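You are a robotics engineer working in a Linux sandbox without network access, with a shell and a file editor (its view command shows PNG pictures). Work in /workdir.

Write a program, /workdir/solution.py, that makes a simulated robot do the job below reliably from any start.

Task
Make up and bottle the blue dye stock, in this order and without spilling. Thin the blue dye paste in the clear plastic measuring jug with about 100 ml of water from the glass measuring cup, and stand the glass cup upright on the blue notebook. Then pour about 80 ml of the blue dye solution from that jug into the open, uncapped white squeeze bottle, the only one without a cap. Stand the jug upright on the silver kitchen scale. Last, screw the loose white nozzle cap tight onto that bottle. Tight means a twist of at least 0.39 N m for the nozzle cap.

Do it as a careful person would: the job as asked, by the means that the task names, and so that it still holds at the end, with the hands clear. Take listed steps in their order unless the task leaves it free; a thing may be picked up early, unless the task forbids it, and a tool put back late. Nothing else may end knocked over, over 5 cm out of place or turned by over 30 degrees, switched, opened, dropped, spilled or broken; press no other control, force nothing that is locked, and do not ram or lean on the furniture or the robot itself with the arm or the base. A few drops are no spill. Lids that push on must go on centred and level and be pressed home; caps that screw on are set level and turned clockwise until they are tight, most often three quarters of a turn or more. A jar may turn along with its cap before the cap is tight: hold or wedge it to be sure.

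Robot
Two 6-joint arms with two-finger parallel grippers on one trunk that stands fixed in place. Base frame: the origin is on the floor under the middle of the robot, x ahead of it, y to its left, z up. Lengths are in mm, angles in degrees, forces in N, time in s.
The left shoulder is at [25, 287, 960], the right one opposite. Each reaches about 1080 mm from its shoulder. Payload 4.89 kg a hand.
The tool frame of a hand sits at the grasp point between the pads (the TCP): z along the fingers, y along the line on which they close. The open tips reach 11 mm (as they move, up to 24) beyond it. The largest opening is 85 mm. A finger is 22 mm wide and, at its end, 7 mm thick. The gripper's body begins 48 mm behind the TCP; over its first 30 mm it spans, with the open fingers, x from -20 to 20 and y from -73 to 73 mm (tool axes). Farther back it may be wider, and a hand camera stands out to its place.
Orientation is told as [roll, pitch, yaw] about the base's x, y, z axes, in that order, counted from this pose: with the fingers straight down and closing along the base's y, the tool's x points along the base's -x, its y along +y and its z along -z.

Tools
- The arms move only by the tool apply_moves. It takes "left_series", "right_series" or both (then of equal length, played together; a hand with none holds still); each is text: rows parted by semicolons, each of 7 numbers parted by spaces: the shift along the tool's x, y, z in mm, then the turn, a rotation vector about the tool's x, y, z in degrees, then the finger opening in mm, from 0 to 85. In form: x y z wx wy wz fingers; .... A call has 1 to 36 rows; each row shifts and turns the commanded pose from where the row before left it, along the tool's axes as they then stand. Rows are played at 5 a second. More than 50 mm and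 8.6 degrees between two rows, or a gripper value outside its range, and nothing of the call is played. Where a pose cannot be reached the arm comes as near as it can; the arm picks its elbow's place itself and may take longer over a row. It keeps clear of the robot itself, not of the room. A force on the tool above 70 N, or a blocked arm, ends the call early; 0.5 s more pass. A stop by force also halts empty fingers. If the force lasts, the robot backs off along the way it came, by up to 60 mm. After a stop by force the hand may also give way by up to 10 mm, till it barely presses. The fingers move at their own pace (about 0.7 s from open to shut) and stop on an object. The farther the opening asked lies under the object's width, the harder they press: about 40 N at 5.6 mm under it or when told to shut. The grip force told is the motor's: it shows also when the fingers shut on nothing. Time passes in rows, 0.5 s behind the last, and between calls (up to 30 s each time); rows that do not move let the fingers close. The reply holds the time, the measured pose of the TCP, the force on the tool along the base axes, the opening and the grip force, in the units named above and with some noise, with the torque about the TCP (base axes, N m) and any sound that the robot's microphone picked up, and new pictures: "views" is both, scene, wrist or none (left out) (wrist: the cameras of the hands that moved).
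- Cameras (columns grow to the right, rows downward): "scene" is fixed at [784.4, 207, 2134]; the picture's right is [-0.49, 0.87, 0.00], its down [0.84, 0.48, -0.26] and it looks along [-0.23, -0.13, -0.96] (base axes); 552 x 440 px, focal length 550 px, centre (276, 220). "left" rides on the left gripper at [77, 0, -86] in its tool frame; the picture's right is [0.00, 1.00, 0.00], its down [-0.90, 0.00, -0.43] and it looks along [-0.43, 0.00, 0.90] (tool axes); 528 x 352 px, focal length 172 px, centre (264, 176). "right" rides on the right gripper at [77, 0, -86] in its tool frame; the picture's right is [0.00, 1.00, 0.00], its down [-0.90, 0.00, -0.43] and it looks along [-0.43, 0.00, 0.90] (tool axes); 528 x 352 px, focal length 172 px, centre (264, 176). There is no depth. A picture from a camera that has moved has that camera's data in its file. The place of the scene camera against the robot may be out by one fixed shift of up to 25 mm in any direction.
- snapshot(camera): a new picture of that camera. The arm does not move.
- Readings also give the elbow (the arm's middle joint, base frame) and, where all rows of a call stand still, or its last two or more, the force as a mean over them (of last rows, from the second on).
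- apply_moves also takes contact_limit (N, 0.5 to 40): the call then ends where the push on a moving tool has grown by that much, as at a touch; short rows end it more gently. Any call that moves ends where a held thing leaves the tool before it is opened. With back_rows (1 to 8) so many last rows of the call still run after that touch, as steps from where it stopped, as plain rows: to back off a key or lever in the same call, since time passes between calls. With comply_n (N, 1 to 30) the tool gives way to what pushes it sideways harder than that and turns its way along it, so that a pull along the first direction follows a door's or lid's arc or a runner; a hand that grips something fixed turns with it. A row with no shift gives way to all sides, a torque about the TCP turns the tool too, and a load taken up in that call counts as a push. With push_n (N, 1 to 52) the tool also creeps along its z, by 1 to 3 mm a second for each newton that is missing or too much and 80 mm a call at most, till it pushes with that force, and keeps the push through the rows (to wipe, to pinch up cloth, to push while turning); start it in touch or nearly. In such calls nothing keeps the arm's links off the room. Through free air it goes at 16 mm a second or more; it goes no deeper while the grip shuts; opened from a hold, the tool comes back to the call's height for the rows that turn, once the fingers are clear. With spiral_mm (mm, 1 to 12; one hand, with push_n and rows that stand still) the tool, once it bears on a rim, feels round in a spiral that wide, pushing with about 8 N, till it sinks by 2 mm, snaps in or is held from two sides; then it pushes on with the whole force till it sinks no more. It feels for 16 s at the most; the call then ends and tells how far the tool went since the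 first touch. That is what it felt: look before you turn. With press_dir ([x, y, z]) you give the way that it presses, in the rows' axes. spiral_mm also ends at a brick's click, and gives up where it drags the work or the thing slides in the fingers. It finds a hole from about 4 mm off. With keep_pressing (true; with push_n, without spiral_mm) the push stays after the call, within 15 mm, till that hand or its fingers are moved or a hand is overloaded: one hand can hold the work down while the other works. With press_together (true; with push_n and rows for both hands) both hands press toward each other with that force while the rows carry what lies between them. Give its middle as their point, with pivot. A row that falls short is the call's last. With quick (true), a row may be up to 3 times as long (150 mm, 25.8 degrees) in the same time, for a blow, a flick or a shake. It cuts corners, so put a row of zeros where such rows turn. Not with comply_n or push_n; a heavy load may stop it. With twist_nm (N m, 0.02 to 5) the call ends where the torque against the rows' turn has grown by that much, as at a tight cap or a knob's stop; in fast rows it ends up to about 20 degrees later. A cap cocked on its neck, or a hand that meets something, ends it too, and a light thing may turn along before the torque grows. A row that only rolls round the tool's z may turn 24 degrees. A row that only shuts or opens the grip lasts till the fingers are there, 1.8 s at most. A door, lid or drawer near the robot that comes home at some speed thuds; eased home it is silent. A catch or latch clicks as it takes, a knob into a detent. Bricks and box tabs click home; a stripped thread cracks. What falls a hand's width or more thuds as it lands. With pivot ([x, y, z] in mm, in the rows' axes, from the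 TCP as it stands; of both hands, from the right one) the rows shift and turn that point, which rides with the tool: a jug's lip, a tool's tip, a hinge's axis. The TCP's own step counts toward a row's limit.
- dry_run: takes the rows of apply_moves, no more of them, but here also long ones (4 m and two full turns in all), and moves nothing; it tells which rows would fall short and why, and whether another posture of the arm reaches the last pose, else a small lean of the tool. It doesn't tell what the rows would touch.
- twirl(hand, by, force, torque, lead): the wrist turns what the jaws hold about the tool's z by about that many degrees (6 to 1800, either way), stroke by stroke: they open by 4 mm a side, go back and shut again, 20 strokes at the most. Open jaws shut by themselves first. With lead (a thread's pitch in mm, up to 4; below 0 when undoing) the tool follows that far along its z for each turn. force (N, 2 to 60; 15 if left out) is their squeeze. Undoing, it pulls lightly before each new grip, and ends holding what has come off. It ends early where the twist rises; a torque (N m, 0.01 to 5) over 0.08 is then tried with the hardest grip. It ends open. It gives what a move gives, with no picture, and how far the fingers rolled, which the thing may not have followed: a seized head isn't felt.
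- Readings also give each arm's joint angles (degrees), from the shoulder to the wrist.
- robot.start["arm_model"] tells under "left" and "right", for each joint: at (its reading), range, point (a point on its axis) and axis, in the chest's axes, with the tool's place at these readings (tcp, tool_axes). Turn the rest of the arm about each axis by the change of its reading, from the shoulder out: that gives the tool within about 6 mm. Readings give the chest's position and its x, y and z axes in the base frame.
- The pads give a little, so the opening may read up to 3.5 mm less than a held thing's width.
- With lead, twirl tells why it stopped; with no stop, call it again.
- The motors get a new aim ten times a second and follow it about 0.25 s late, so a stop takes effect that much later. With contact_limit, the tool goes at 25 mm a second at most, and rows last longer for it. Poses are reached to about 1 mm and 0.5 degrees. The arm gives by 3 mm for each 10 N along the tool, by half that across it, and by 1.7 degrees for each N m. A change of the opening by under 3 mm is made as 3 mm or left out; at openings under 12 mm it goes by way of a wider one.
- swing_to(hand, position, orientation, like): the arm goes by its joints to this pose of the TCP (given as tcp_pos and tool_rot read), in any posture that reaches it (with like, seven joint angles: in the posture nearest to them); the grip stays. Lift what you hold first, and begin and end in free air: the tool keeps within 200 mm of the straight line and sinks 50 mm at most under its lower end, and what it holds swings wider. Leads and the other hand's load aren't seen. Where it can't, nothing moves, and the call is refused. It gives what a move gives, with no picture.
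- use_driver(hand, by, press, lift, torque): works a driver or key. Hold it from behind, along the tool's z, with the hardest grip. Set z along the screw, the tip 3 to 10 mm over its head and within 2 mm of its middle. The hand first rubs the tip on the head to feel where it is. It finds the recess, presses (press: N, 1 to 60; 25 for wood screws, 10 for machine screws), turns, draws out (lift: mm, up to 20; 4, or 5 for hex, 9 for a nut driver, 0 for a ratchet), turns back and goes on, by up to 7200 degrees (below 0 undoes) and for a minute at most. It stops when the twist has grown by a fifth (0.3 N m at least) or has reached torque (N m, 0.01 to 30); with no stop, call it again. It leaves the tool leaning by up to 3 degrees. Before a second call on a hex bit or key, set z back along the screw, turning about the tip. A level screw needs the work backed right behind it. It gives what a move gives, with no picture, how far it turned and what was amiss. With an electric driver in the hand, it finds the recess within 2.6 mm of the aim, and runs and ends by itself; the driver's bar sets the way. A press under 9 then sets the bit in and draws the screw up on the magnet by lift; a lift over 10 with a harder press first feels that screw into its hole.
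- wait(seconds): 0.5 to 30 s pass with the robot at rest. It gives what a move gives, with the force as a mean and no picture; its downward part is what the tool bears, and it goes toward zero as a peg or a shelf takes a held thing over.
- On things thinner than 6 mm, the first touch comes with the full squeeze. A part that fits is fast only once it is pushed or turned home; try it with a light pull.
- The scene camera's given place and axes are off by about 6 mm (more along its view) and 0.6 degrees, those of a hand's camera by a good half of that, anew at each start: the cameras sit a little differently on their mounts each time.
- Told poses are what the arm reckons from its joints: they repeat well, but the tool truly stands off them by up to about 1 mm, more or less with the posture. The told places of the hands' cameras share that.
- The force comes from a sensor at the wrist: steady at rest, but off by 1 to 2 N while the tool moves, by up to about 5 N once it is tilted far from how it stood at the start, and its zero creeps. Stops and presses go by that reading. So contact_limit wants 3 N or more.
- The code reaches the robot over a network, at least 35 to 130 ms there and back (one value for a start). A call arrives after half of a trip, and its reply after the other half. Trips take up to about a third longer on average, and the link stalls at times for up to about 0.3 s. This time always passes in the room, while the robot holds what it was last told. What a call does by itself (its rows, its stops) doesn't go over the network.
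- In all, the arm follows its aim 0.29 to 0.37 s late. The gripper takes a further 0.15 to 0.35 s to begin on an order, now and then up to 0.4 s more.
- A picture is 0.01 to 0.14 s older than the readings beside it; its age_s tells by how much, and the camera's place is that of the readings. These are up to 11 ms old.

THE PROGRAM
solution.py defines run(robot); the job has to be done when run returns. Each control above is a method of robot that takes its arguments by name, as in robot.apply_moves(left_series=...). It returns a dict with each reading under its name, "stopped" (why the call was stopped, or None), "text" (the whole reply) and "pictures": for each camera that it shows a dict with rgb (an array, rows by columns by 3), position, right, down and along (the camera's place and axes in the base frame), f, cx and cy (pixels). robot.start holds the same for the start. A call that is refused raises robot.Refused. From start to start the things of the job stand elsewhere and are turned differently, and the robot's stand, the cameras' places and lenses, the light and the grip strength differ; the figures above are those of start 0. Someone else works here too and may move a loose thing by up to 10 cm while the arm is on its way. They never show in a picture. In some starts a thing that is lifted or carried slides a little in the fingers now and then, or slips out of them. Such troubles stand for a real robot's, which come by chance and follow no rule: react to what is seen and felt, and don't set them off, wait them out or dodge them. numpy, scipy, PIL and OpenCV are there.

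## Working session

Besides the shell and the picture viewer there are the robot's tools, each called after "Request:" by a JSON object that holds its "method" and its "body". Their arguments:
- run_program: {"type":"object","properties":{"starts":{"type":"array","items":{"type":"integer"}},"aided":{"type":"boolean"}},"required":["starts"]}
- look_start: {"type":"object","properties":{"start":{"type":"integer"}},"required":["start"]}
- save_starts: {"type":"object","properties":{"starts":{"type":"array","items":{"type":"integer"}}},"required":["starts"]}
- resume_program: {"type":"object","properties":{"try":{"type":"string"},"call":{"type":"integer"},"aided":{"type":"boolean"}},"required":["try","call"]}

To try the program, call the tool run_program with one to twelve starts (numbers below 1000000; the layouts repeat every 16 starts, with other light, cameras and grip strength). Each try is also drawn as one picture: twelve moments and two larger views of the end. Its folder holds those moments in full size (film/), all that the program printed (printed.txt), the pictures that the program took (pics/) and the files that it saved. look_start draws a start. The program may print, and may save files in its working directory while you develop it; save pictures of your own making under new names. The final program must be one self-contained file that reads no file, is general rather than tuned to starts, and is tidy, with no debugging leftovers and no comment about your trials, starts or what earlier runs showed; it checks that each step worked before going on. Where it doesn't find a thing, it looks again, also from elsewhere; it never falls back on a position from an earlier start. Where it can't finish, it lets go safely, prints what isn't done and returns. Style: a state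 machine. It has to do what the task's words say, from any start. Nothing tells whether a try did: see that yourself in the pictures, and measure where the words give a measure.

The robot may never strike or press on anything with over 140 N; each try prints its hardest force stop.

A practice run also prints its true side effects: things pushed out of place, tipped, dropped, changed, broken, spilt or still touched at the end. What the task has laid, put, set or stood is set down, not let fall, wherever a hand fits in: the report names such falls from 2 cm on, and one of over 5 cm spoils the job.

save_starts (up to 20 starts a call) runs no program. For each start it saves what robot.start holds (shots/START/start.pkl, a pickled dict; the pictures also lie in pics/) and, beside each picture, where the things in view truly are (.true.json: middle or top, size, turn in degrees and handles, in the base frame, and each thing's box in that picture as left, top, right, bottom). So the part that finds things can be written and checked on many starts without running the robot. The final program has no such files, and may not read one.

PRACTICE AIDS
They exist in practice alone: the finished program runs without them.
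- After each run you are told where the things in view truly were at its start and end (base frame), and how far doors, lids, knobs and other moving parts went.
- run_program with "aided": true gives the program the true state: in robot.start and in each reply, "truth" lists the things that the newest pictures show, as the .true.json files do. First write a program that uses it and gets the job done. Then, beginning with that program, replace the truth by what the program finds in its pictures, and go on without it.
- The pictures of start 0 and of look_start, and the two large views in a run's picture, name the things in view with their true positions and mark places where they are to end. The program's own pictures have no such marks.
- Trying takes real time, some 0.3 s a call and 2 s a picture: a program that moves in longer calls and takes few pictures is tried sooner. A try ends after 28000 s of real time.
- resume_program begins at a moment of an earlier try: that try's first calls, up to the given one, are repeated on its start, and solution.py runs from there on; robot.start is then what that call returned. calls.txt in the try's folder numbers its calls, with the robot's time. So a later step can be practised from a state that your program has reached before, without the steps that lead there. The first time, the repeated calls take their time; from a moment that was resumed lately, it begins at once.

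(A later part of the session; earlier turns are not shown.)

```bash
cd /workdir; cat src/a_core.py
```

```text
"""Thin the blue dye paste, bottle 80 ml of it and cap the bottle.

Lengths are in mm, angles in degrees, volumes in ml.  A pose is a 4 x 4 matrix in the base frame.
The frame of a vessel lies in the middle of its bottom, with z up its axis and x toward its spout.
"""
import copy
import itertools
import math
from collections import Counter, namedtuple
from dataclasses import dataclass
from typing import Callable

import cv2
import numpy as np
from numpy.linalg import inv, norm
from scipy import ndimage
from scipy.spatial.transform import Rotation

COUNTER = 900.0         # height of the work top
CLUTTER = 62.0          # low things that are not looked for stay under this height
TALL = 260.0            # the height of things that may stand around the work area
FREE_AHEAD = 350.0      # nothing stands nearer to the robot than this
WATER_ML = 100.0
DYE_ML = 80.0
PASTE_ML = 25.0
CAP_TORQUE = 0.55       # N m, with a margin over the 0.39 that counts as tight
HANDS = ("left", "right")


class Trouble(Exception):
    """A step did not work out."""


class Dropped(Trouble):
    """The thing in the hand has left it."""


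# ---------------------------------------------------------------- geometry

def vec(*values):
    return np.array(values, float)


def heading(angle):
    return vec(math.cos(math.radians(angle)), math.sin(math.radians(angle)), 0)


def pose_of(position=(0, 0, 0), rotation=np.eye(3)):
    pose = np.eye(4)
    pose[:3, :3], pose[:3, 3] = rotation, position
    return pose


def shift(x, y, z):
    return pose_of((x, y, z))


def turn(axis, angle):
    return pose_of(rotation=Rotation.from_euler(axis, angle, degrees=True).as_matrix())


def nudges(steps):
    """The poses for rows of a shift (first three numbers) and a rotation vector (last three)."""
    poses = np.tile(np.eye(4), (len(steps), 1, 1))
    poses[:, :3, :3], poses[:, :3, 3] = Rotation.from_rotvec(steps[:, 3:], degrees=True).as_matrix(), steps[:, :3]
    return poses


def step_between(a, b):
    """The shift and rotation vector that lead from pose a to pose b, in the axes of a."""
    delta = inv(a) @ b
    return np.r_[delta[:3, 3], Rotation.from_matrix(delta[:3, :3]).as_rotvec(degrees=True)]


def standing(x, y, yaw=0.0, z=COUNTER):
    return shift(x, y, z) @ turn("z", yaw)


def raised(pose, by):
    return shift(0, 0, by) @ pose


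def place(pose, points):
    return np.asarray(points, float) @ pose[:3, :3].T + pose[:3, 3]


def yaw_of(pose):
    return math.degrees(math.atan2(pose[1, 0], pose[0, 0]))


def tilt_of(pose):
    return math.degrees(math.acos(min(1.0, pose[2, 2])))


def wrap(angle):
    return (angle + 180.0) % 360.0 - 180.0


def apart(a, b):
    """Level distance between two poses."""
    return norm(a[:2, 3] - b[:2, 3])


def ring(radius, z, angles):
    a = np.radians(angles)
    return np.column_stack(np.broadcast_arrays(radius * np.cos(a), radius * np.sin(a), z))


def blend(a, b, fractions):
    """Poses on the straight line from a to b.  The turn about the vertical is kept apart from the
    rest of the rotation, so that a thing that is upright at both ends stays upright in between."""
    t = np.asarray(fractions, float)[:, None]
    quat = Rotation.from_matrix(b[:3, :3] @ a[:3, :3].T).as_quat()
    twist = wrap(2 * math.degrees(math.atan2(quat[2], quat[3])))
    swing = Rotation.from_matrix((turn("z", -twist) @ b)[:3, :3] @ a[:3, :3].T).as_rotvec()
    spin = Rotation.from_rotvec(t * vec(0, 0, twist), degrees=True) * Rotation.from_rotvec(t * swing)
    poses = np.tile(np.eye(4), (len(t), 1, 1))
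    poses[:, :3, :3] = spin.as_matrix() @ a[:3, :3]
    poses[:, :3, 3] = a[:3, 3] + t * (b[:3, 3] - a[:3, 3])
    return poses


def line(a, b):
    """A path of closely spaced poses from a to b."""
    step = step_between(a, b)
    return blend(a, b, np.linspace(0, 1, 2 + int(max(norm(step[:3]) / 12, norm(step[3:]) / 5))))


DOWN = turn("y", 180)   # fingers straight down, closing along y


# ---------------------------------------------------------------- the arms

SHOULDER = vec(60, 420, 960)    # on the first joint's axis of the left arm; the right one is its mirror image
UPPER_ARM, FOREARM, WRIST_OFFSET, WRIST_LINK, TOOL_LENGTH = 425.0, 392.0, 134.0, 100.0, 242.0
JOINT_RANGE = np.array([[-100, 100], [-60, 105], [9, 158], [-60, 267], [14, 166], [-171, 171]], float)
UP = vec(0, 0, 1)


def posture(hand, poses):
    """Joint angles (NaN where out of reach) and centres of spheres along the arm, for tool poses."""
    side = vec(1, 1 if hand == "left" else -1, 1)
    x, z, tcp = (poses[:, :3, k] * side for k in (0, 2, 3))
    wrist = tcp - TOOL_LENGTH * z - SHOULDER
    with np.errstate(invalid="ignore"):
        pan = np.arctan2(wrist[:, 1], wrist[:, 0]) + np.arcsin(WRIST_OFFSET / np.hypot(*wrist[:, :2].T))
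        out = np.column_stack([np.cos(pan), np.sin(pan), 0 * pan])
        across = np.cross(UP, out)
        pitch = np.arctan2(-(z * out).sum(1), -z[:, 2])
        link = np.cos(pitch)[:, None] * out - np.sin(pitch)[:, None] * UP
        end = wrist + WRIST_OFFSET * across - WRIST_LINK * link
        reach, height = (end * out).sum(1), end[:, 2]
        bend = np.arccos((reach ** 2 + height ** 2 - UPPER_ARM ** 2 - FOREARM ** 2) / (2 * UPPER_ARM * FOREARM))
        lift = np.arctan2(reach, height) - np.arctan2(FOREARM * np.sin(bend), UPPER_ARM + FOREARM * np.cos(bend))
        joints = np.degrees(np.column_stack([
            -pan, lift, bend, lift + bend - pitch, np.arccos(-(z * across).sum(1)),
            np.arctan2((x * np.cross(z, link)).sum(1), -(x * link).sum(1))]))
    elbow = UPPER_ARM * (np.sin(lift)[:, None] * out + np.cos(lift)[:, None] * UP)
    centres = [elbow + t * (end - elbow) for t in np.linspace(0, 1, 7)]
    centres += [end - d * across for d in (70, 140)] + [wrist - 50 * link]
    centres += [t * elbow - 138 * across for t in (0.5, 0.75, 1.0)]
    return joints, (np.stack(centres, 1) + SHOULDER) * side


ARM_RADII = vec(70, 55, 50, 50, 50, 50, 55, 52, 55, 50, 65, 65, 75)     # the first seven make the forearm


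def slack(joints):
    """Per pose, how many degrees the tightest joint is from its limit; negative where out of reach."""
    room = np.minimum(joints - JOINT_RANGE[:, 0], JOINT_RANGE[:, 1] - joints).min(1)
    return np.nan_to_num(room, nan=-99.0)


def fingertip(opening):
    """How far the fingertips reach beyond the TCP."""
    return 24.0 - 13.0 * (opening / 85.0) ** 2.4


def hand_spheres(opening):
    """The gripper with its camera as spheres (x, y, z, radius) in the tool frame."""
    tip, half, share = fingertip(opening), opening / 2, opening / 85.0
    knuckle, crank = vec(half + 21, tip - 53), vec(50 + 7 * share, -65 - 22 * share)
    spheres = [(82, 0, -97, 25), (52, 0, -115, 16), (0, 0, -105, 39), (0, 0, -135, 40), (0, 0, -170, 44),
               (0, 0, -205, 46), (0, 0, -245, 54)]
    for x, y in itertools.product((-1, 1), repeat=2):
        spheres += [(4 * x, y * (half + 7), tip - back, 8) for back in (8, 20, 32)]
        spheres += [(8 * x, y * r, z, 13) for r, z in (knuckle, (knuckle + crank) / 2, crank)]
        spheres += [(8 * x, 18 * y, -70, 24), (-40, 11 * y, 9 * x - 101, 18)]
    return np.array(spheres, float)


# ---------------------------------------------------------------- the things

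# outside: height, radii of rim and foot, reach and height of the spout's lip, reach of the handle;
# inside: height of the floor, radius at height 0, its growth with height, reach of the edge that pours
Vessel = namedtuple("Vessel", "height rim foot lip lip_height handle floor bore taper weir")
CUP = Vessel(86.0, 39.5, 32.0, 47.5, 85.0, 66.0, 5.0, 29.0, 0.085, 39.0)
JUG = Vessel(112.0, 55.5, 40.0, 65.3, 109.0, 91.0, 2.0, 38.3, 0.122, 62.0)
BOTTLE_RADIUS, BOTTLE_SHOULDER, BOTTLE_HEIGHT, NECK_RADIUS = 25.5, 140.0, 161.0, 17.0
CAPPED_HEIGHT = 188.0
CAP_RADIUS, CAP_SKIRT, CAP_HEIGHT = 19.0, 12.0, 34.0
CAP_PITCH, CAP_SUNK = 3.2, 9.0      # of the thread; how far the skirt reaches down the neck when half screwed on
NOTEBOOK_HEIGHT, SCALE_HEIGHT = 13.0, 18.0


def filled(vessel, level):
    """The volume in an upright vessel up to a level."""
    low, high = (vessel.bore + vessel.taper * z for z in (vessel.floor, level))
    return math.pi * (high ** 3 - low ** 3) / (3000 * vessel.taper)


def holds(vessel, tilt):
    """The most that stays in a vessel that is tilted toward its spout."""
    z, lean = np.arange(vessel.floor + 0.5, vessel.height), math.radians(tilt)
    radius = vessel.bore + vessel.taper * z
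    shore = np.clip((vessel.weir - ((vessel.height - z) * math.cos(lean) + 2.5) / math.sin(lean)) / radius, -1, 1)
    return (radius ** 2 * (np.arccos(shore) - shore * np.sqrt(1 - shore ** 2))).sum() / 1000


def vessel_spheres(vessel):
    """The wall, spout and handle of a vessel as small spheres in its own frame."""
    size, parts = 6.0, []
    for t in np.linspace(0, 1, 7):
        radius = vessel.foot + t * (vessel.rim - vessel.foot) - size + 1
        z = size - 1 + t * (vessel.height - 2 * size + 2)
        parts.append(ring(radius, z, np.arange(0, 360, 20)))
        parts.append([(radius + t * (vessel.lip - vessel.rim - 2), 0, z), (size - vessel.handle, 0, max(z, 30))])
    centres = np.vstack(parts)
    return np.column_stack([centres, np.full(len(centres), size)])


CAP_SPHERES = np.array([(*p, 7.0) for p in ring(CAP_RADIUS - 6, 6, np.arange(0, 360, 45))])


def post(centre, radius, top):
    """An upright cylinder that stands on the counter: x, y, radius, height of its top."""
    return centre[0], centre[1], radius, top


def vessel_posts(vessel, pose):
    top = pose[2, 3] + vessel.height
    handle, spout = place(pose, [(15 - vessel.handle, 0, 0), (vessel.lip - 14, 0, 0)])
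    return [post(pose[:3, 3], vessel.rim, top), post(handle, 17, top), post(spout, 15, top)]


def bottle_posts(pose, height=BOTTLE_HEIGHT):
    return [post(pose[:3, 3], BOTTLE_RADIUS, COUNTER + BOTTLE_SHOULDER + 3),
            post(pose[:3, 3], CAP_RADIUS, COUNTER + height)]


def gap_to_posts(centres, radii, posts):
    """Per pose, the least distance of spheres (centres: poses x spheres x 3) from posts."""
    gap, (x, y, z) = np.full(centres.shape[:2], np.inf, "f"), np.moveaxis(centres, 2, 0).astype("f", order="C")
    for post_x, post_y, radius, top in np.float32(posts):
        level, above = np.sqrt((x - post_x) ** 2 + (y - post_y) ** 2) - radius, z - top
        outside = np.sqrt(np.maximum(level, 0) ** 2 + np.maximum(above, 0) ** 2)
        gap = np.minimum(gap, outside + np.minimum(np.maximum(level, above), 0))
    return np.minimum((gap - radii).min(1), 500)


def gap_to_spheres(centres, radii, others):
    """Per pose, the least distance of spheres from other spheres (rows of x, y, z, radius)."""
    gap, (x, y, z) = np.full(centres.shape[:2], np.inf, "f"), np.moveaxis(centres, 2, 0).astype("f", order="C")
    low, high = centres.min((0, 1)) - 150, centres.max((0, 1)) + 150
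    near = (others[:, :3] + others[:, 3:] > low) & (others[:, :3] - others[:, 3:] < high)
    others = np.float32(others[near.all(1)])
    for group in np.array_split(others, 1 + len(others) * gap.size // 100000):
        a, b, c, radius = group.T[..., None, None]
        gap = np.minimum(gap, (np.sqrt((x - a) ** 2 + (y - b) ** 2 + (z - c) ** 2) - radius).min(0, initial=500))
    return (gap - radii).min(1)


# ---------------------------------------------------------------- moving

BRISK, CARRY, GENTLE = (45.0, 8.0), (18.0, 4.5), (8.0, 2.5)     # mm and degrees a row
# grasp: the tool's pose in the thing's frame; width: of the thing there; opening: of the fingers around it
Load = namedtuple("Load", "name spheres grasp width opening")


def segment(a, b):
    return np.linspace(a, b, 2 + int(norm(b - a) / 12))


def find_way(start, goal, free, tries=300):
    """The corners of a way from start to goal, or None.  Two trees grow toward each other
    from the ends; free tells how many points at the beginning of a segment can be passed."""
    def passable(a, b):
        return free(segment(a, b)) == len(segment(a, b))

    def straightened(corners):
        points = np.vstack([segment(a, b)[:-1:2] for a, b in zip(corners, corners[1:])] + [corners[-1]])
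        kept = [0]
        while kept[-1] < len(points) - 1:
            later = range(len(points) - 1, kept[-1] + 1, -1)
            kept.append(next((i for i in later if passable(points[kept[-1]], points[i])), kept[-1] + 1))
        return list(points[kept])

    if passable(start, goal):
        return [start, goal]
    random, trees = np.random.default_rng(0), ([[start]], [[goal]])
    for attempt in range(tries):
        aim = start + random.choice([0, 0.25, 0.5, 0.75, 1]) * (goal - start)
        aim, branches = aim + random.normal(0, random.choice([40, 90, 160]), len(aim)), [None, None]
        for side in (attempt % 2, 1 - attempt % 2):
            branch = min(trees[side], key=lambda branch: norm(branch[-1] - aim))
            points = segment(branch[-1], aim)
            count = free(points)
            if count == len(points) or count > 2:
                branch = branch + [points[-1 if count == len(points) else count - 2]]
                trees[side].append(branch)
            branches[side], aim = branch, branch[-1]
        if count == len(points):
            return straightened(straightened(branches[0] + branches[1][-2::-1])[::-1])[::-1]
    return None


class Arm:
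    """One arm: its readings, what it holds, and motion that keeps clear of the known things."""

    def __init__(self, cell, hand):
        self.cell, self.hand = cell, hand
        self.order = 85.0       # the opening asked of the fingers
        self.spread = None      # the opening with which the fingers came in around a thing, while they are there
        self.load = None
        self.misses = []        # tool poses at which something has gone wrong

    def reading(self, name):
        return np.array(self.cell.readings[f"{self.hand}_{name}"], float)

    @property
    def pose(self):
        rotation = Rotation.from_euler("xyz", self.reading("tool_rot"), degrees=True).as_matrix()
        return pose_of(self.reading("tcp_pos"), rotation) @ DOWN

    @property
    def opening(self):
        return float(np.clip(self.reading("grip_width"), 0, 85))

    @property
    def joints(self):
        return np.delete(self.reading("joint angles"), 2)

    @property
    def other(self):
        return next(arm for arm in self.cell.arms.values() if arm is not self)

    @property
    def held_pose(self):
        return self.pose @ inv(self.load.grasp)

    def body(self, poses, opening=None, load=None):
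        """Centres and radii of the spheres of hand, load and arm at tool poses."""
        load = load or self.load
        spheres = hand_spheres(opening or (load.width if load else self.opening))
        if load:
            spheres = np.vstack([spheres, np.c_[place(inv(load.grasp), load.spheres[:, :3]), load.spheres[:, 3]]])
        links = np.nan_to_num(posture(self.hand, poses)[1], nan=5000.0)
        centres = spheres[:, :3] @ poses[:, :3, :3].transpose(0, 2, 1) + poses[:, None, :3, 3]
        return np.concatenate([centres, links], 1), np.r_[spheres[:, 3], ARM_RADII]

    def spheres(self, poses=None, load=None):
        """The room that the arm takes up now, or along some poses, as rows of x, y, z, radius."""
        centres, radii = self.body(self.pose[None] if poses is None else poses, load=load)
        return np.column_stack([centres.reshape(-1, 3), np.tile(radii, len(centres))])

    def gaps(self, poses, opening=None, load=None, ignore=(), floor=COUNTER + CLUTTER, avoid=None):
        """Per pose, four clearances: from things, from a floor level, from the other arm (or from the
        spheres in avoid), and between the hand and its own forearm.  The arms get a wider berth."""
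        centres, radii = self.body(poses, opening, load)
        avoid = self.other.spheres() if avoid is None else avoid
        lowest = np.where(centres[..., 0] + radii > FREE_AHEAD, centres[..., 2] - radii, 2000.0).min(1)
        hand = len(radii) - len(ARM_RADII)
        own = np.min([norm(centres[:, :hand] - centres[:, [k]], axis=2) - radii[:hand] - radii[k]
                      for k in range(hand, hand + 7, 2)], axis=(0, 2))
        return np.column_stack([gap_to_posts(centres, radii, self.cell.obstacles(ignore)), lowest - floor + 20,
                                gap_to_spheres(centres, radii, avoid) - 10, own - 14])

    def strain(self, poses, **clearance):
        """Per pose, a cost for being near the joints' limits, things or earlier misses; infinite if impossible."""
        joints = posture(self.hand, poses)[0]
        room, gap = slack(joints), np.full(len(poses), -1.0)
        if (room > 1).any():
            gap[room > 1] = self.gaps(poses[room > 1], **clearance).min(1)
        cost = 2 * np.maximum(0, 18 - room) + np.maximum(0, 35 - gap) + 6 * np.maximum(0, 12 - gap)
        cost += np.fmax(0, 42 - joints[:, 2])       # a nearly straight elbow leaves little reach in hand
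        for miss in self.misses:
            turned = Rotation.from_matrix(miss[:3, :3].T @ poses[:, :3, :3]).magnitude()
            cost += 50 * np.maximum(0, 1 - turned - norm(poses[:, :3, 3] - miss[:3, 3], axis=1) / 100)
        return np.where(gap > 2, cost, np.inf)

    def effort(self, poses):
        """Per pose, a cost for the joints' way there."""
        return np.nan_to_num(np.abs(posture(self.hand, poses)[0] - self.joints)).sum(1) / 20

    def play(self, rows, **options):
        """Play rows of shifts and turns; returns why the call was stopped, or None."""
        series = "; ".join(" ".join(f"{v:.3f}" for v in (*row, self.order)) for row in rows)
        stopped = self.cell.call("apply_moves", **{f"{self.hand}_series": series}, **options)["stopped"]
        if self.load and ("left the tool" in (stopped or "") or self.opening < self.load.width - 6):
            name, pose, self.load = self.load.name, self.held_pose, None
            self.cell.things[name] = standing(*pose[:2, 3], yaw_of(pose))
            raise Dropped(f"the {name} slipped out of the {self.hand} hand")
        return stopped

    def follow(self, path, speed=BRISK, touch=None):
        """Go along a path with a soft start and stop.  With touch (N) the move may end at a contact,
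        and the result tells whether it did."""
        path = np.concatenate([self.pose[None], path])
        self.cell.last_aim = self, path[-1]
        turns = Rotation.from_matrix(path[:-1, :3, :3].transpose(0, 2, 1) @ path[1:, :3, :3]).magnitude()
        lengths = np.maximum(norm(np.diff(path[:, :3, 3], axis=0), axis=1) / speed[0], np.degrees(turns) / speed[1])
        along = np.r_[0, np.cumsum(lengths + 1e-6)]
        ends = np.linspace(0, along[-1], 1 + math.ceil(along[-1] / 32))
        for begin, end in zip(ends, ends[1:]):
            count = math.ceil(end - begin) + (3 if end - begin > 1 else 1)
            ramp = np.minimum(1, (np.minimum(np.arange(count), np.arange(count)[::-1]) + 1) / 3)
            index = np.interp(begin + (end - begin) * np.cumsum(ramp) / ramp.sum(), along, np.arange(len(path)))
            whole = np.minimum(index.astype(int), len(path) - 2)
            poses = [self.pose] + [blend(path[i], path[i + 1], [t])[0] for i, t in zip(whole, index - whole)]
            rows = np.array([step_between(a, b) for a, b in zip(poses, poses[1:])])
            excess = np.maximum(norm(rows[:, :3], axis=1) / 49.5, norm(rows[:, 3:], axis=1) / 8.5).clip(1)
            stopped = self.play(rows / excess[:, None], **({"contact_limit": touch} if touch else {}))
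            if stopped and touch:
                return True
            if stopped:
                raise Trouble(f"the {self.hand} arm was stopped: {stopped}")
            if norm(self.pose[:3, 3] - poses[-1][:3, 3]) > 20:
                raise Trouble(f"the {self.hand} arm fell short of its path")
        return False

    def move(self, goal, speed=BRISK, touch=None):
        return self.follow(line(self.pose, goal)[1:], speed, touch)

    def settle(self, goal, tolerance=0.6):
        """Take out what is left of the distance to a goal."""
        for _ in range(2):
            step = step_between(self.pose, goal)
            if norm(step[:3]) < tolerance and norm(step[3:]) < tolerance / 2:
                break
            self.move(goal, GENTLE)

    def roll_to(self, angle):
        """Turn the last joint alone; a higher angle leaves more room for turning clockwise."""
        by = (self.joints[5] if self.hand == "left" else -self.joints[5]) - angle
        self.follow(np.array([self.pose @ turn("z", a) for a in np.linspace(0, by, 30)[1:]]))

    def grip(self, opening):
        self.order = opening
        self.play(np.zeros((3, 6)))

    def let_go(self):
        """Open the fingers and draw them out the way they came in, as far as the arm's reach allows."""
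        if self.load:
            self.cell.things[self.load.name], self.load = self.held_pose, None
        self.grip(self.spread)
        self.spread = None
        way = line(self.pose, self.pose @ shift(0, 0, -70))
        self.follow(way[np.cumprod(slack(posture(self.hand, way)[0]) > 1) > 0], CARRY)

    def plan(self, goal, **clearance):
        """The straight legs of a way to a goal with room to spare, or None.  Near its ends the way
        may be as close to things as the ends themselves are.  It is sought among points of five
        numbers: the position, an extra turn about the vertical, and the share of the turn to the goal."""
        ends = np.array([self.pose, goal])
        room, end_gaps = slack(posture(self.hand, ends)[0]), self.gaps(ends, **clearance)
        if room[1] <= 0 or end_gaps[1].min() < 0:
            return None
        scale = vec(1, 1, 1, 2.4, 2.4 * norm(step_between(*ends)[3:]) + 1)

        def poses_at(points):
            points = points / scale
            poses = blend(*ends, points[:, 4].clip(0, 1))
            poses[:, :3, :3] = Rotation.from_rotvec(points[:, 3:4] * UP, degrees=True).as_matrix() @ poses[:, :3, :3]
            poses[:, :3, 3] = points[:, :3]
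            return poses

        def free(points):
            poses = poses_at(points)
            joints = posture(self.hand, poses)[0]
            distance = norm(poses[:, None, :3, 3] - ends[:, :3, 3], axis=2)
            smooth = np.abs(np.diff(joints, axis=0, prepend=joints[:1])).max(1) < 30
            count = np.cumprod(smooth & (slack(joints) > np.minimum(4, (room - 1.5 + 0.03 * distance).min(1)))).sum()
            wanted = np.minimum(margin, (end_gaps - 1.5 + margin / 150 * distance[:count, :, None]).min(1))
            return count and np.cumprod((self.gaps(poses[:count], **clearance) >= wanted).all(1)).sum()

        def roll_on_way_to(point):
            return np.nansum(np.abs(np.diff(posture(self.hand, poses_at(segment(first, point)))[0][:, 5])))

        first = vec(*ends[0, :3, 3], 0, 0)
        last = min((vec(*goal[:3, 3], extra, 1) * scale for extra in (0, 360, -360)), key=roll_on_way_to)
        for margin in (22.0, 9.0):
            corners = find_way(first, last, free)
            if corners:
                return [poses_at(segment(a, b)) for a, b in zip(corners, corners[1:])]
        return None

    def travel(self, goals, **clearance):
        """Go to the first of some goals to which a clear way is found, and return it."""
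        for goal in goals:
            self.cell.last_aim = self, goal
            legs = self.plan(goal, **clearance)
            if legs:
                for leg in legs:
                    self.follow(leg[1:], CARRY if self.load else BRISK)
                return goal
        raise Trouble(f"no clear way for the {self.hand} arm")

    def park(self):
        """Withdraw the hand to the robot's side of the counter."""
        side = 1 if self.hand == "left" else -1
        rests = [standing(x, side * y, z=z) @ DOWN for x, y, z in ((360, 400, 1200), (400, 300, 1260))]
        if min(apart(self.pose, rest) for rest in rests) > 10:
            self.travel(rests)
        if self.order < 85 and not self.load:
            self.grip(85)
```

```bash
cd /workdir; cat src/b_vision.py
```

```text
# ---------------------------------------------------------------- pictures

CAMERA = vec(77, 0, -86)    # in the tool frame
NOMINAL_MOUNT = shift(*CAMERA) @ turn("y", -25.47) @ turn("z", 90)


class Picture:
    """A picture with its camera, whose axes are right, down and along the view.  Its layers hold the
    logarithms of brightness and of colour ratios, and NaN where something is in the way."""

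    def __init__(self, shot, pose=np.eye(4)):
        self.pose, self.focal, self.centre = pose, float(shot["f"]), vec(shot["cx"], shot["cy"]) - 0.5
        red, green, blue = np.moveaxis(cv2.GaussianBlur(np.float32(shot["rgb"]), (0, 0), 0.6) + 16, 2, 0)
        self.layers = {"bright": np.log((red + green + blue) / 3), "blue": np.log(2 * blue / (red + green)),
                       "white": np.log((red + blue) / (2 * green)), "red": np.log(2 * red / (green + blue))}
        self.grey = np.sqrt((red + green + blue) / 3)

    @property
    def eye(self):
        return self.pose[:3, 3]

    def project(self, points):
        local = (points - self.eye) @ self.pose[:3, :3]
        return self.centre + self.focal * local[..., :2] / np.maximum(local[..., 2:], 1.0)

    def sample(self, layer, columns, rows):
        return cv2.remap(self.layers[layer], np.float32(columns), np.float32(rows), cv2.INTER_LINEAR,
                         borderValue=math.nan)

    def values(self, layer, points):
        """What a layer shows at rows of points."""
        return self.sample(layer, *np.moveaxis(self.project(points), 2, 0))

    def hide(self, spheres):
        """Blank out what spheres may cover."""
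        mask, depths = np.zeros(self.grey.shape, np.uint8), (spheres[:, :3] - self.eye) @ self.pose[:3, 2]
        for pixel, radius, depth in zip(self.project(spheres[:, :3]), spheres[:, 3], depths):
            if depth > 1.5 * radius:
                cv2.circle(mask, [int(v) for v in pixel], round(1.2 * self.focal * radius / depth), 1, -1)
        for layer in self.layers.values():
            layer[mask > 0] = np.nan


# A curve on a thing, and what a layer shows across it.  The taps weigh three samples: to the right of
# the curve, on it and to its left, width (mm) apart; a ring that runs anticlockwise has its inside to the left.
# Of the two weights, one is for a view from straight above and one for a view aslant.
# A curve that faces is turned about the thing's axis so that x points to the camera.
Curve = namedtuple("Curve", "points taps layer width weights faces", defaults=("bright", 0, (1, 1), False))
MORE, LESS, RIDGE, GROOVE = (-1, 0, 1), (1, 0, -1), (-0.5, 1, -0.5), (0.5, -1, 0.5)
EDGE, LINE = (-1.5, 0, 1.5), (-0.75, 1.5, -0.75)    # these count with either sign
CLEAR = {"bright": 0.04, "blue": 0.04, "white": 0.01, "red": 0.02}       # what counts as a clear contrast


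def match(picture, curves, poses, blur=0.0):
    """For each pose, how well the curves show in the picture (up to 1), and which share of them is in view.
    Contrast along a curve counts against it."""
    x, y, z = ((picture.eye - poses[:, None, :3, 3]) @ poses[:, :3, :3])[:, 0].T
    facing = poses @ nudges(np.degrees(np.arctan2(y, x))[:, None] * vec(0, 0, 0, 0, 0, 1))
    aslant = np.interp(np.degrees(np.arctan2(np.hypot(x, y), z)), (4, 12), (0, 1))
    weights = np.array([curve.weights for curve in curves]) @ [1 - aslant, aslant]
    frames = [np.float32(inv(picture.pose) @ frame)[:, :3].transpose(1, 0, 2) for frame in (poses, facing)]
    total, seen = np.zeros((2, len(poses)))
    for curve, weight in zip(curves, weights / weights.sum(0)):
        if not weight.any():
            continue
        local = frames[curve.faces] @ np.float32(np.c_[curve.points, np.ones(len(curve.points))].T)
        scale = picture.focal / np.maximum(local[2], 1)
        pixels = local[:2] * scale + np.float32(picture.centre)[:, None, None]
        tangents = np.gradient(pixels, axis=2)
        tangents *= np.maximum(1.2, max(curve.width, blur) * scale) / (np.sqrt((tangents ** 2).sum(0)) + 1e-6)
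        across, along = (sum(tap * picture.sample(curve.layer, *(pixels + side * way))
                             for side, tap in zip((-1, 0, 1), curve.taps) if tap)
                         for way in (np.array([tangents[1], -tangents[0]]), tangents))
        contrast = across / (np.abs(across) + 2 * np.abs(along) + CLEAR[curve.layer])
        contrast = 1.3 * np.abs(contrast) - 0.3 if curve.taps in (EDGE, LINE) else contrast
        visible = np.isfinite(contrast)
        total += weight * np.where(visible, contrast, 0).mean(1)
        seen += weight * visible.mean(1)
    return total, seen


def climb(score, pose, spread, stiffness=0.0):
    """The pose with the highest score near a pose, and that score.  It is shifted and turned in its own
    axes by about the spread (six numbers); the stiffness draws it back toward where it began."""
    random, free = np.random.default_rng(0), np.flatnonzero(spread)
    mean, cover = np.zeros(len(free)), np.eye(len(free))
    for _ in range(4 + 3 * len(free)):
        draws = mean + random.standard_normal((60 * len(free), len(free))) @ np.linalg.cholesky(cover).T
        steps = np.zeros((len(draws), 6))
        steps[:, free] = draws
        poses = pose @ nudges(steps * spread)
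        scores = score(poses) - stiffness * (draws ** 2).sum(1)
        best = draws[np.argsort(-scores)[:6 * len(free)]]
        mean, cover = best.mean(0), 0.15 * cover + (best - best.mean(0)).T @ (best - best.mean(0)) / len(best)
    return poses[scores.argmax()], scores.max()


def stroke(a, b, count=8):
    return np.linspace(a, b, count)


def finger_curves():
    """Outlines of the open gripper against a bright ground, in the tool frame."""
    lines = [stroke((8.64, 48.5, 11.67), (8.64, 43.6, 11.67), 6),
             stroke((5.6, 42.63, 11.67), (-7.5, 42.63, 11.67)),
             stroke((-10.54, 42.63, 8.7), (-10.54, 42.63, -23), 16),
             stroke((11.05, 14.5, -47.88), (11.05, 8.8, -47.88)),
             stroke((11.05, 6.8, -48.15), (11.05, 1.5, -49.57), 6)]
    return [Curve(points * (1, side, 1), taps, weights=(len(points),) * 2)
            for points in lines for side, taps in ((1, LESS), (-1, MORE))]


def true_mount(pictures):
    """Where the camera sits on the hand, from the outline of the open fingers in its pictures."""
    mean = copy.copy(pictures[0])
    mean.pose, mean.layers = np.eye(4), {"bright": np.mean([picture.grey for picture in pictures], 0) / 30}
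    curves, mount = finger_curves(), NOMINAL_MOUNT
    for spread in (vec(5, 5, 5, 0, 0, 0), vec(1.5, 1.5, 1.5, 0.3, 0.3, 0.3)):
        mount = climb(lambda mounts: match(mean, curves, inv(mounts))[0], mount, spread, 0.001)[0]
    return mount


# ---------------------------------------------------------------- finding things

def circle(radius, z, count=24, x=0.0, y=0.0):
    return ring(radius, z, np.linspace(0, 360, count, endpoint=False)) + (x, y, 0)


def spouted(radius, z, reach, droop, spread, angles=np.arange(-180, 180, 9)):
    """A rim that is drawn out to a spout, over about an angle to either side."""
    share = np.exp(-(angles / spread) ** 2)
    return ring(radius + (reach - radius) * share, z - droop * share, angles)


def sides(x, y, z, inset=0.0):
    """The four sides of a level rectangle between two x and two y, without the ends at the corners."""
    corners = np.array([(x[0], y[0], z), (x[1], y[0], z), (x[1], y[1], z), (x[0], y[1], z)], float)
    ends = zip(corners, np.roll(corners, -1, 0))
    return [stroke(a + inset * (b - a), b + inset * (a - b), 6) for a, b in ends]


def flanks(radius, low, high, top_radius=None):
    """The two sides of an upright cylinder or cone, as a camera on its x axis sees them."""
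    side = stroke(ring(radius, low, [83])[0], ring(top_radius or radius, high, [83])[0], 10)
    return [side, side[::-1] * (1, -1, 1)]


# The look of a thing: its curves, the step (mm) and the number of yaws with which it is sought (none for
# a round thing), and the least score at which it counts as seen.
Look = namedtuple("Look", "curves step yaws least")
NEAR_SIDE, FAR_SIDE = range(-60, 61, 12), range(120, 241, 12)
CUP_RIM, JUG_RIM, SPOUT = (39.6, 83, 48.6, 0, 20), (55.1, 112, 63.8, 3.2, 15.3), np.arange(-24, 25, 4)
SCALE_EDGES = sides((-126, 91), (-84, 84), SCALE_HEIGHT, 0.12)      # about the middle of its pan
SCALE_DISPLAY = sides((-116, -91), (-30, 30), SCALE_HEIGHT, 0.12)
SCALE_BUTTON = circle(7, SCALE_HEIGHT, 8, -104, -55)
LOOKS = {
    "cup": Look([
        Curve(spouted(*CUP_RIM, SPOUT), LESS, "bright", 1.5, (1.5, 0.3)),
        Curve(spouted(*CUP_RIM), LESS, "bright", 3, (3, 1.5)),                      # the glass looks dark edge-on
        Curve(spouted(*CUP_RIM), EDGE, "bright", 1.5, (1, 2)),
        Curve(ring(39.5, 81, NEAR_SIDE), GROOVE, "bright", 3, (0, 1), True),
        Curve(circle(31, 52), MORE, "bright", 6, (1.5, 0)),                         # its bottom is clear
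        Curve(ring(35, 45, NEAR_SIDE), LESS, "bright", 6, (0, 0.7), True),
        *(Curve(side, LESS, "bright", 6, (0, 0.3), True) for side in flanks(33, 5, 78, 40)),
        Curve(circle(5, 72, 8, -58.5), LESS, "bright", 6, (0, 1.5)),                # the bend of the handle
        Curve(circle(5, 79, 8, -59.5), LESS, "bright", 3, (0.4, 0))], 3, 1, 0.35),
    "jug": Look([
        Curve(spouted(*JUG_RIM), RIDGE, "bright", 5, (2.5, 2.5)),
        Curve(spouted(*JUG_RIM), RIDGE, "bright", 2.5, (1.5, 1.5)),
        Curve(spouted(*JUG_RIM, SPOUT), RIDGE, "bright", 3.5, (1, 1)),
        Curve(circle(40, 16), MORE, "white", 7, (1.5, 1.5)),                        # the dye
        *(Curve(side, MORE, "white", 4, (0.5, 0.2)) for side in sides((-84, -60), (-11, 11), 105)[::2])], 3, 1, 0.4),
    "bottle": Look([
        Curve(circle(25.5, 140), MORE, "white", 3, (1.5, 0)),                       # the shoulder
        Curve(circle(25.5, 140), EDGE, "bright", 1.5, (1, 0)),
        Curve(circle(14.7, 161), EDGE, "bright", 1.5, (1, 0.5)),                    # the open mouth
        Curve(circle(12, 161), LESS, "red", 6, (1.5, 0)),
        Curve(ring(25.5, 140, NEAR_SIDE), MORE, "bright", 1.5, (0, 1), True),
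        Curve(ring(23, 2, NEAR_SIDE), LESS, "bright", 3, (0, 1), True),             # the bottom
        Curve(ring(23, 2, FAR_SIDE), RIDGE, "bright", 6, (0, 0.5), True),
        *(Curve(side, EDGE, "bright", 1.5, (0, 1), True) for side in flanks(25.2, 5, 135)),
        *(Curve(side, MORE, "white", 5, (0, 1), True) for side in flanks(25.2, 5, 135))], 3, 0, 0.3),
    "cap": Look([
        Curve(circle(18.5, 11), MORE, "white", 4, (1.5, 1.5)),
        Curve(circle(18.5, 12), MORE, "bright", 1.5, (1.5, 1.5)),
        Curve(circle(5, 14, 8), LESS, "bright", 2, (1.3, 0)),                       # the nozzle
        Curve(circle(4, 19, 8), LESS, "bright", 5, (0, 1.3))], 3, 0, 0.3),
    "notebook": Look([
        Curve(side, MORE, "blue", 4) for side in sides((-75, 75), (-104, 104), NOTEBOOK_HEIGHT, 0.08)], 14, 24, 0.5),
    "scale": Look([
        *(Curve(side, MORE, "white", 5) for side in SCALE_EDGES),
        *(Curve(side, EDGE, "bright", 4, (0.7, 0.7)) for side in SCALE_EDGES),
        *(Curve(side, LESS, "white", 8, (0.5, 0.5)) for side in SCALE_DISPLAY),
        Curve(SCALE_BUTTON, GROOVE, "bright", 4, (0.7, 0.7))], 12, 24, 0.3),
}
CLOSE_UP = np.arange(-180, 180, 6)
IN_HAND = {
    "cup": [Curve(spouted(38.6, 82.5, 48.5, 0, 20, CLOSE_UP), LINE, "bright", 2, (3, 3)),
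            Curve(spouted(40.1, 82.5, 49, 0, 20, CLOSE_UP), EDGE, "bright", 1, (1.5, 1.5)),
            Curve(ring(39, 83.5, NEAR_SIDE), GROOVE, "bright", 2.8, (1.5, 1.5), True),
            Curve(circle(4, 72, 8, -57.6), LESS, "bright", 4)],
    "jug": [Curve(spouted(*JUG_RIM, CLOSE_UP), RIDGE, "bright", 3, (2, 2)),
            Curve(spouted(*JUG_RIM, SPOUT), RIDGE, "bright", 3, (0.5, 0.5))],
    "cap": [Curve(circle(17.1, 12), MORE, "bright", 2, (1.5, 1.5)),
            Curve(ring(18.1, 12, range(-125, 126, 10)), MORE, "bright", 0.8, (3, 3), True),
            Curve(ring(18.2, 12, FAR_SIDE), MORE, "bright", 0.8, (0.7, 0.7), True),
            Curve(ring(19.1, 0, NEAR_SIDE), EDGE, "bright", 0.8, (1, 1), True),
            Curve(ring(2.6, 33.6, NEAR_SIDE[::2]), MORE, "bright", 0.8, (0.7, 0.7), True),      # the nozzle
            Curve(ring(4.8, 15.6, NEAR_SIDE[::2]), LESS, "bright", 0.8, (0.5, 0.5), True),
            *(Curve(side, LESS, "bright", 0.8, (0.4, 0.4), True) for side in flanks(4.3, 16, 30, 2.7))],
}


def likeness(pictures, curves, poses, blur=0.0):
    """For each pose, how much some pictures look as they would with a thing there."""
    total, seen = np.zeros((2, len(poses)))
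    for picture in pictures:
        near = np.flatnonzero((np.abs(picture.project(poses[:, :3, 3]) / picture.centre - 1) < 1.4).all(1))
        for part in (near[i:i + 1000] for i in range(0, len(near), 1000)):
            score, share = match(picture, curves, poses[part], blur)
            total[part] += score
            seen[part] += share
    return 1.3 * total / (seen + 0.3)


def sightings(pictures, look, spots, count, belief=None):
    """The likeliest poses of a thing that stands near one of some spots, as pairs of score and pose.
    A pose scores less the farther it is from a belief."""
    def score(poses, blur=0.0):
        doubt = 0 if belief is None else (norm(poses[:, :2, 3] - belief[:2, 3], axis=1) / 1000
                                          + 0.03 * bool(look.yaws) * (1 - poses[:, :2, 0] @ belief[:2, 0]))
        return likeness(pictures, look.curves, poses, blur) - doubt

    def placed(spots, yaws):
        turns = np.arange(yaws)[:, None] * vec(0, 0, 360 / yaws)
        return nudges(np.c_[np.repeat(spots, yaws, 0), np.tile(turns, (len(spots), 1))])

    poses, found = placed(spots, look.yaws or 1), []
    scores = score(poses, 0.6 * look.step)
    for _ in range(count):
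        pose = poses[scores.argmax()]
        scores[norm(poses[:, :2, 3] - pose[:2, 3], axis=1) < 4 * look.step] = -1
        if look.yaws == 1:
            turned = pose @ placed(grid(0, (4.5, 4.5), 1.5), 45)
            pose = turned[score(turned).argmax()]
        found.append(climb(score, pose, vec(0.5 * look.step, 0.5 * look.step, 0, 0, 0, 6 * bool(look.yaws)))[::-1])
    return sorted(found, key=lambda sighting: -sighting[0])


def grid(centre, reach, step):
    """Points around a centre, as far as a reach along x and along y."""
    return np.array(list(itertools.product(*(np.arange(-r, r + 1, step) for r in reach), [0]))) + centre


def capped_bottles(pictures):
    """The poses of the bottles that bear a red tip."""
    found = []
    for picture in pictures:
        redness = picture.layers["red"] - np.nanmedian(picture.layers["red"])
        for pixel in cv2.connectedComponentsWithStats(np.uint8(redness > 0.6))[3][1:]:
            ray = picture.pose[:3, :3] @ np.r_[(pixel - picture.centre) / picture.focal, 1]
            tip = picture.eye + ray * (COUNTER + CAPPED_HEIGHT - 10 - picture.eye[2]) / ray[2]
            if all(norm(tip[:2] - pose[:2, 3]) > 25 for pose in found):
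                score, pose = sightings(pictures, LOOKS["bottle"], grid((*tip[:2], COUNTER), (9, 9), 3), 1)[0]
                found += [pose] if score > 0.27 else []
    return found


def slipped(picture, name, tool, grasp):
    """The grasp with which a thing lies between the fingers, and its score.  From the grasp given the
    thing may have slid and turned along the pads, and given way a little otherwise; that grasp is
    kept unless another one fits clearly better."""
    def score(poses):
        return likeness([picture], IN_HAND[name], poses @ inv(grasp))

    steps = np.array(list(itertools.product(range(-12, 13, 2), [0], range(-16, 17, 2), [0], range(-15, 16, 3), [0])))
    starts = tool @ nudges(steps)
    scores = score(starts) - 0.0003 * (steps ** 2).sum(1)
    fits = [climb(score, start, vec(2, 0.7, 2, 0.7, 2, 0.7), 0.004) for start in (tool, starts[scores.argmax()])]
    pose, best = fits[int(fits[1][1] > fits[0][1] + 0.05)]
    before = score(tool[None])[0]
    return (grasp @ inv(pose) @ tool, best) if best > max(before + 0.08, 0.3) else (grasp, before)


# ---------------------------------------------------------------- levels

BOTTLE_BORE, BOTTLE_FLOOR = 24.5, 1.2


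def facing(picture, pose):
    """The heading from a thing toward the camera, in the thing's frame."""
    x, y, _ = place(inv(pose), picture.eye)
    return math.degrees(math.atan2(y, x))


def jug_content(picture, pose):
    """The volume in the standing jug, from the height of the far edge of the blue surface; 0 if none shows."""
    heights, angles = np.arange(-8, 50, 0.25), facing(picture, pose) + np.arange(130, 231, 3)
    points = place(pose, [ring(JUG.bore + JUG.taper * h, h, angles) for h in heights])
    drop = -ndimage.gaussian_filter1d(picture.values("blue", points), 7, axis=0, order=1)
    edge = np.sqrt(np.fmax(drop, 0)).mean(1)
    return filled(JUG, heights[edge.argmax()]) if edge.max() > 0.045 else 0.0


def bottle_content(picture, pose):
    """The volume in the bottle; 0 if no blue shows.  Through its near wall show three zones: the side of
    the liquid, its paler top, and the empty part; the level is the one that tells them apart best."""
    heights, angles = np.arange(0, BOTTLE_SHOULDER - 10, 0.5), facing(picture, pose) + np.arange(-50, 51, 4)
    points = np.array([ring(BOTTLE_BORE, h, angles) for h in heights])
    blue = picture.values("blue", place(pose, points))
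    blue -= np.median(blue[-80:], axis=0)
    sight = points - place(inv(pose), picture.eye)
    chord = -2 * (sight[..., :2] * points[..., :2]).sum(2) / (sight[..., :2] ** 2).sum(2)
    usable = np.isfinite(blue) & (points[..., 2] > 3)
    enters, leaves = points[usable][:, 2], (points[..., 2] + chord * sight[..., 2])[usable]   # near and far wall
    best = (0.0, 0.0, 0.0)
    for level in heights[12:160]:
        zone = (enters >= level) * 1 + (leaves > level)
        sums, counts = np.bincount(zone, blue[usable], 3), np.bincount(zone, None, 3).clip(1)
        best = max(best, ((sums ** 2 / counts).sum(), level, sums[0] / counts[0]))
    return math.pi * BOTTLE_BORE ** 2 * (best[1] - BOTTLE_FLOOR) / 1000 if best[2] > 0.08 else 0.0
```

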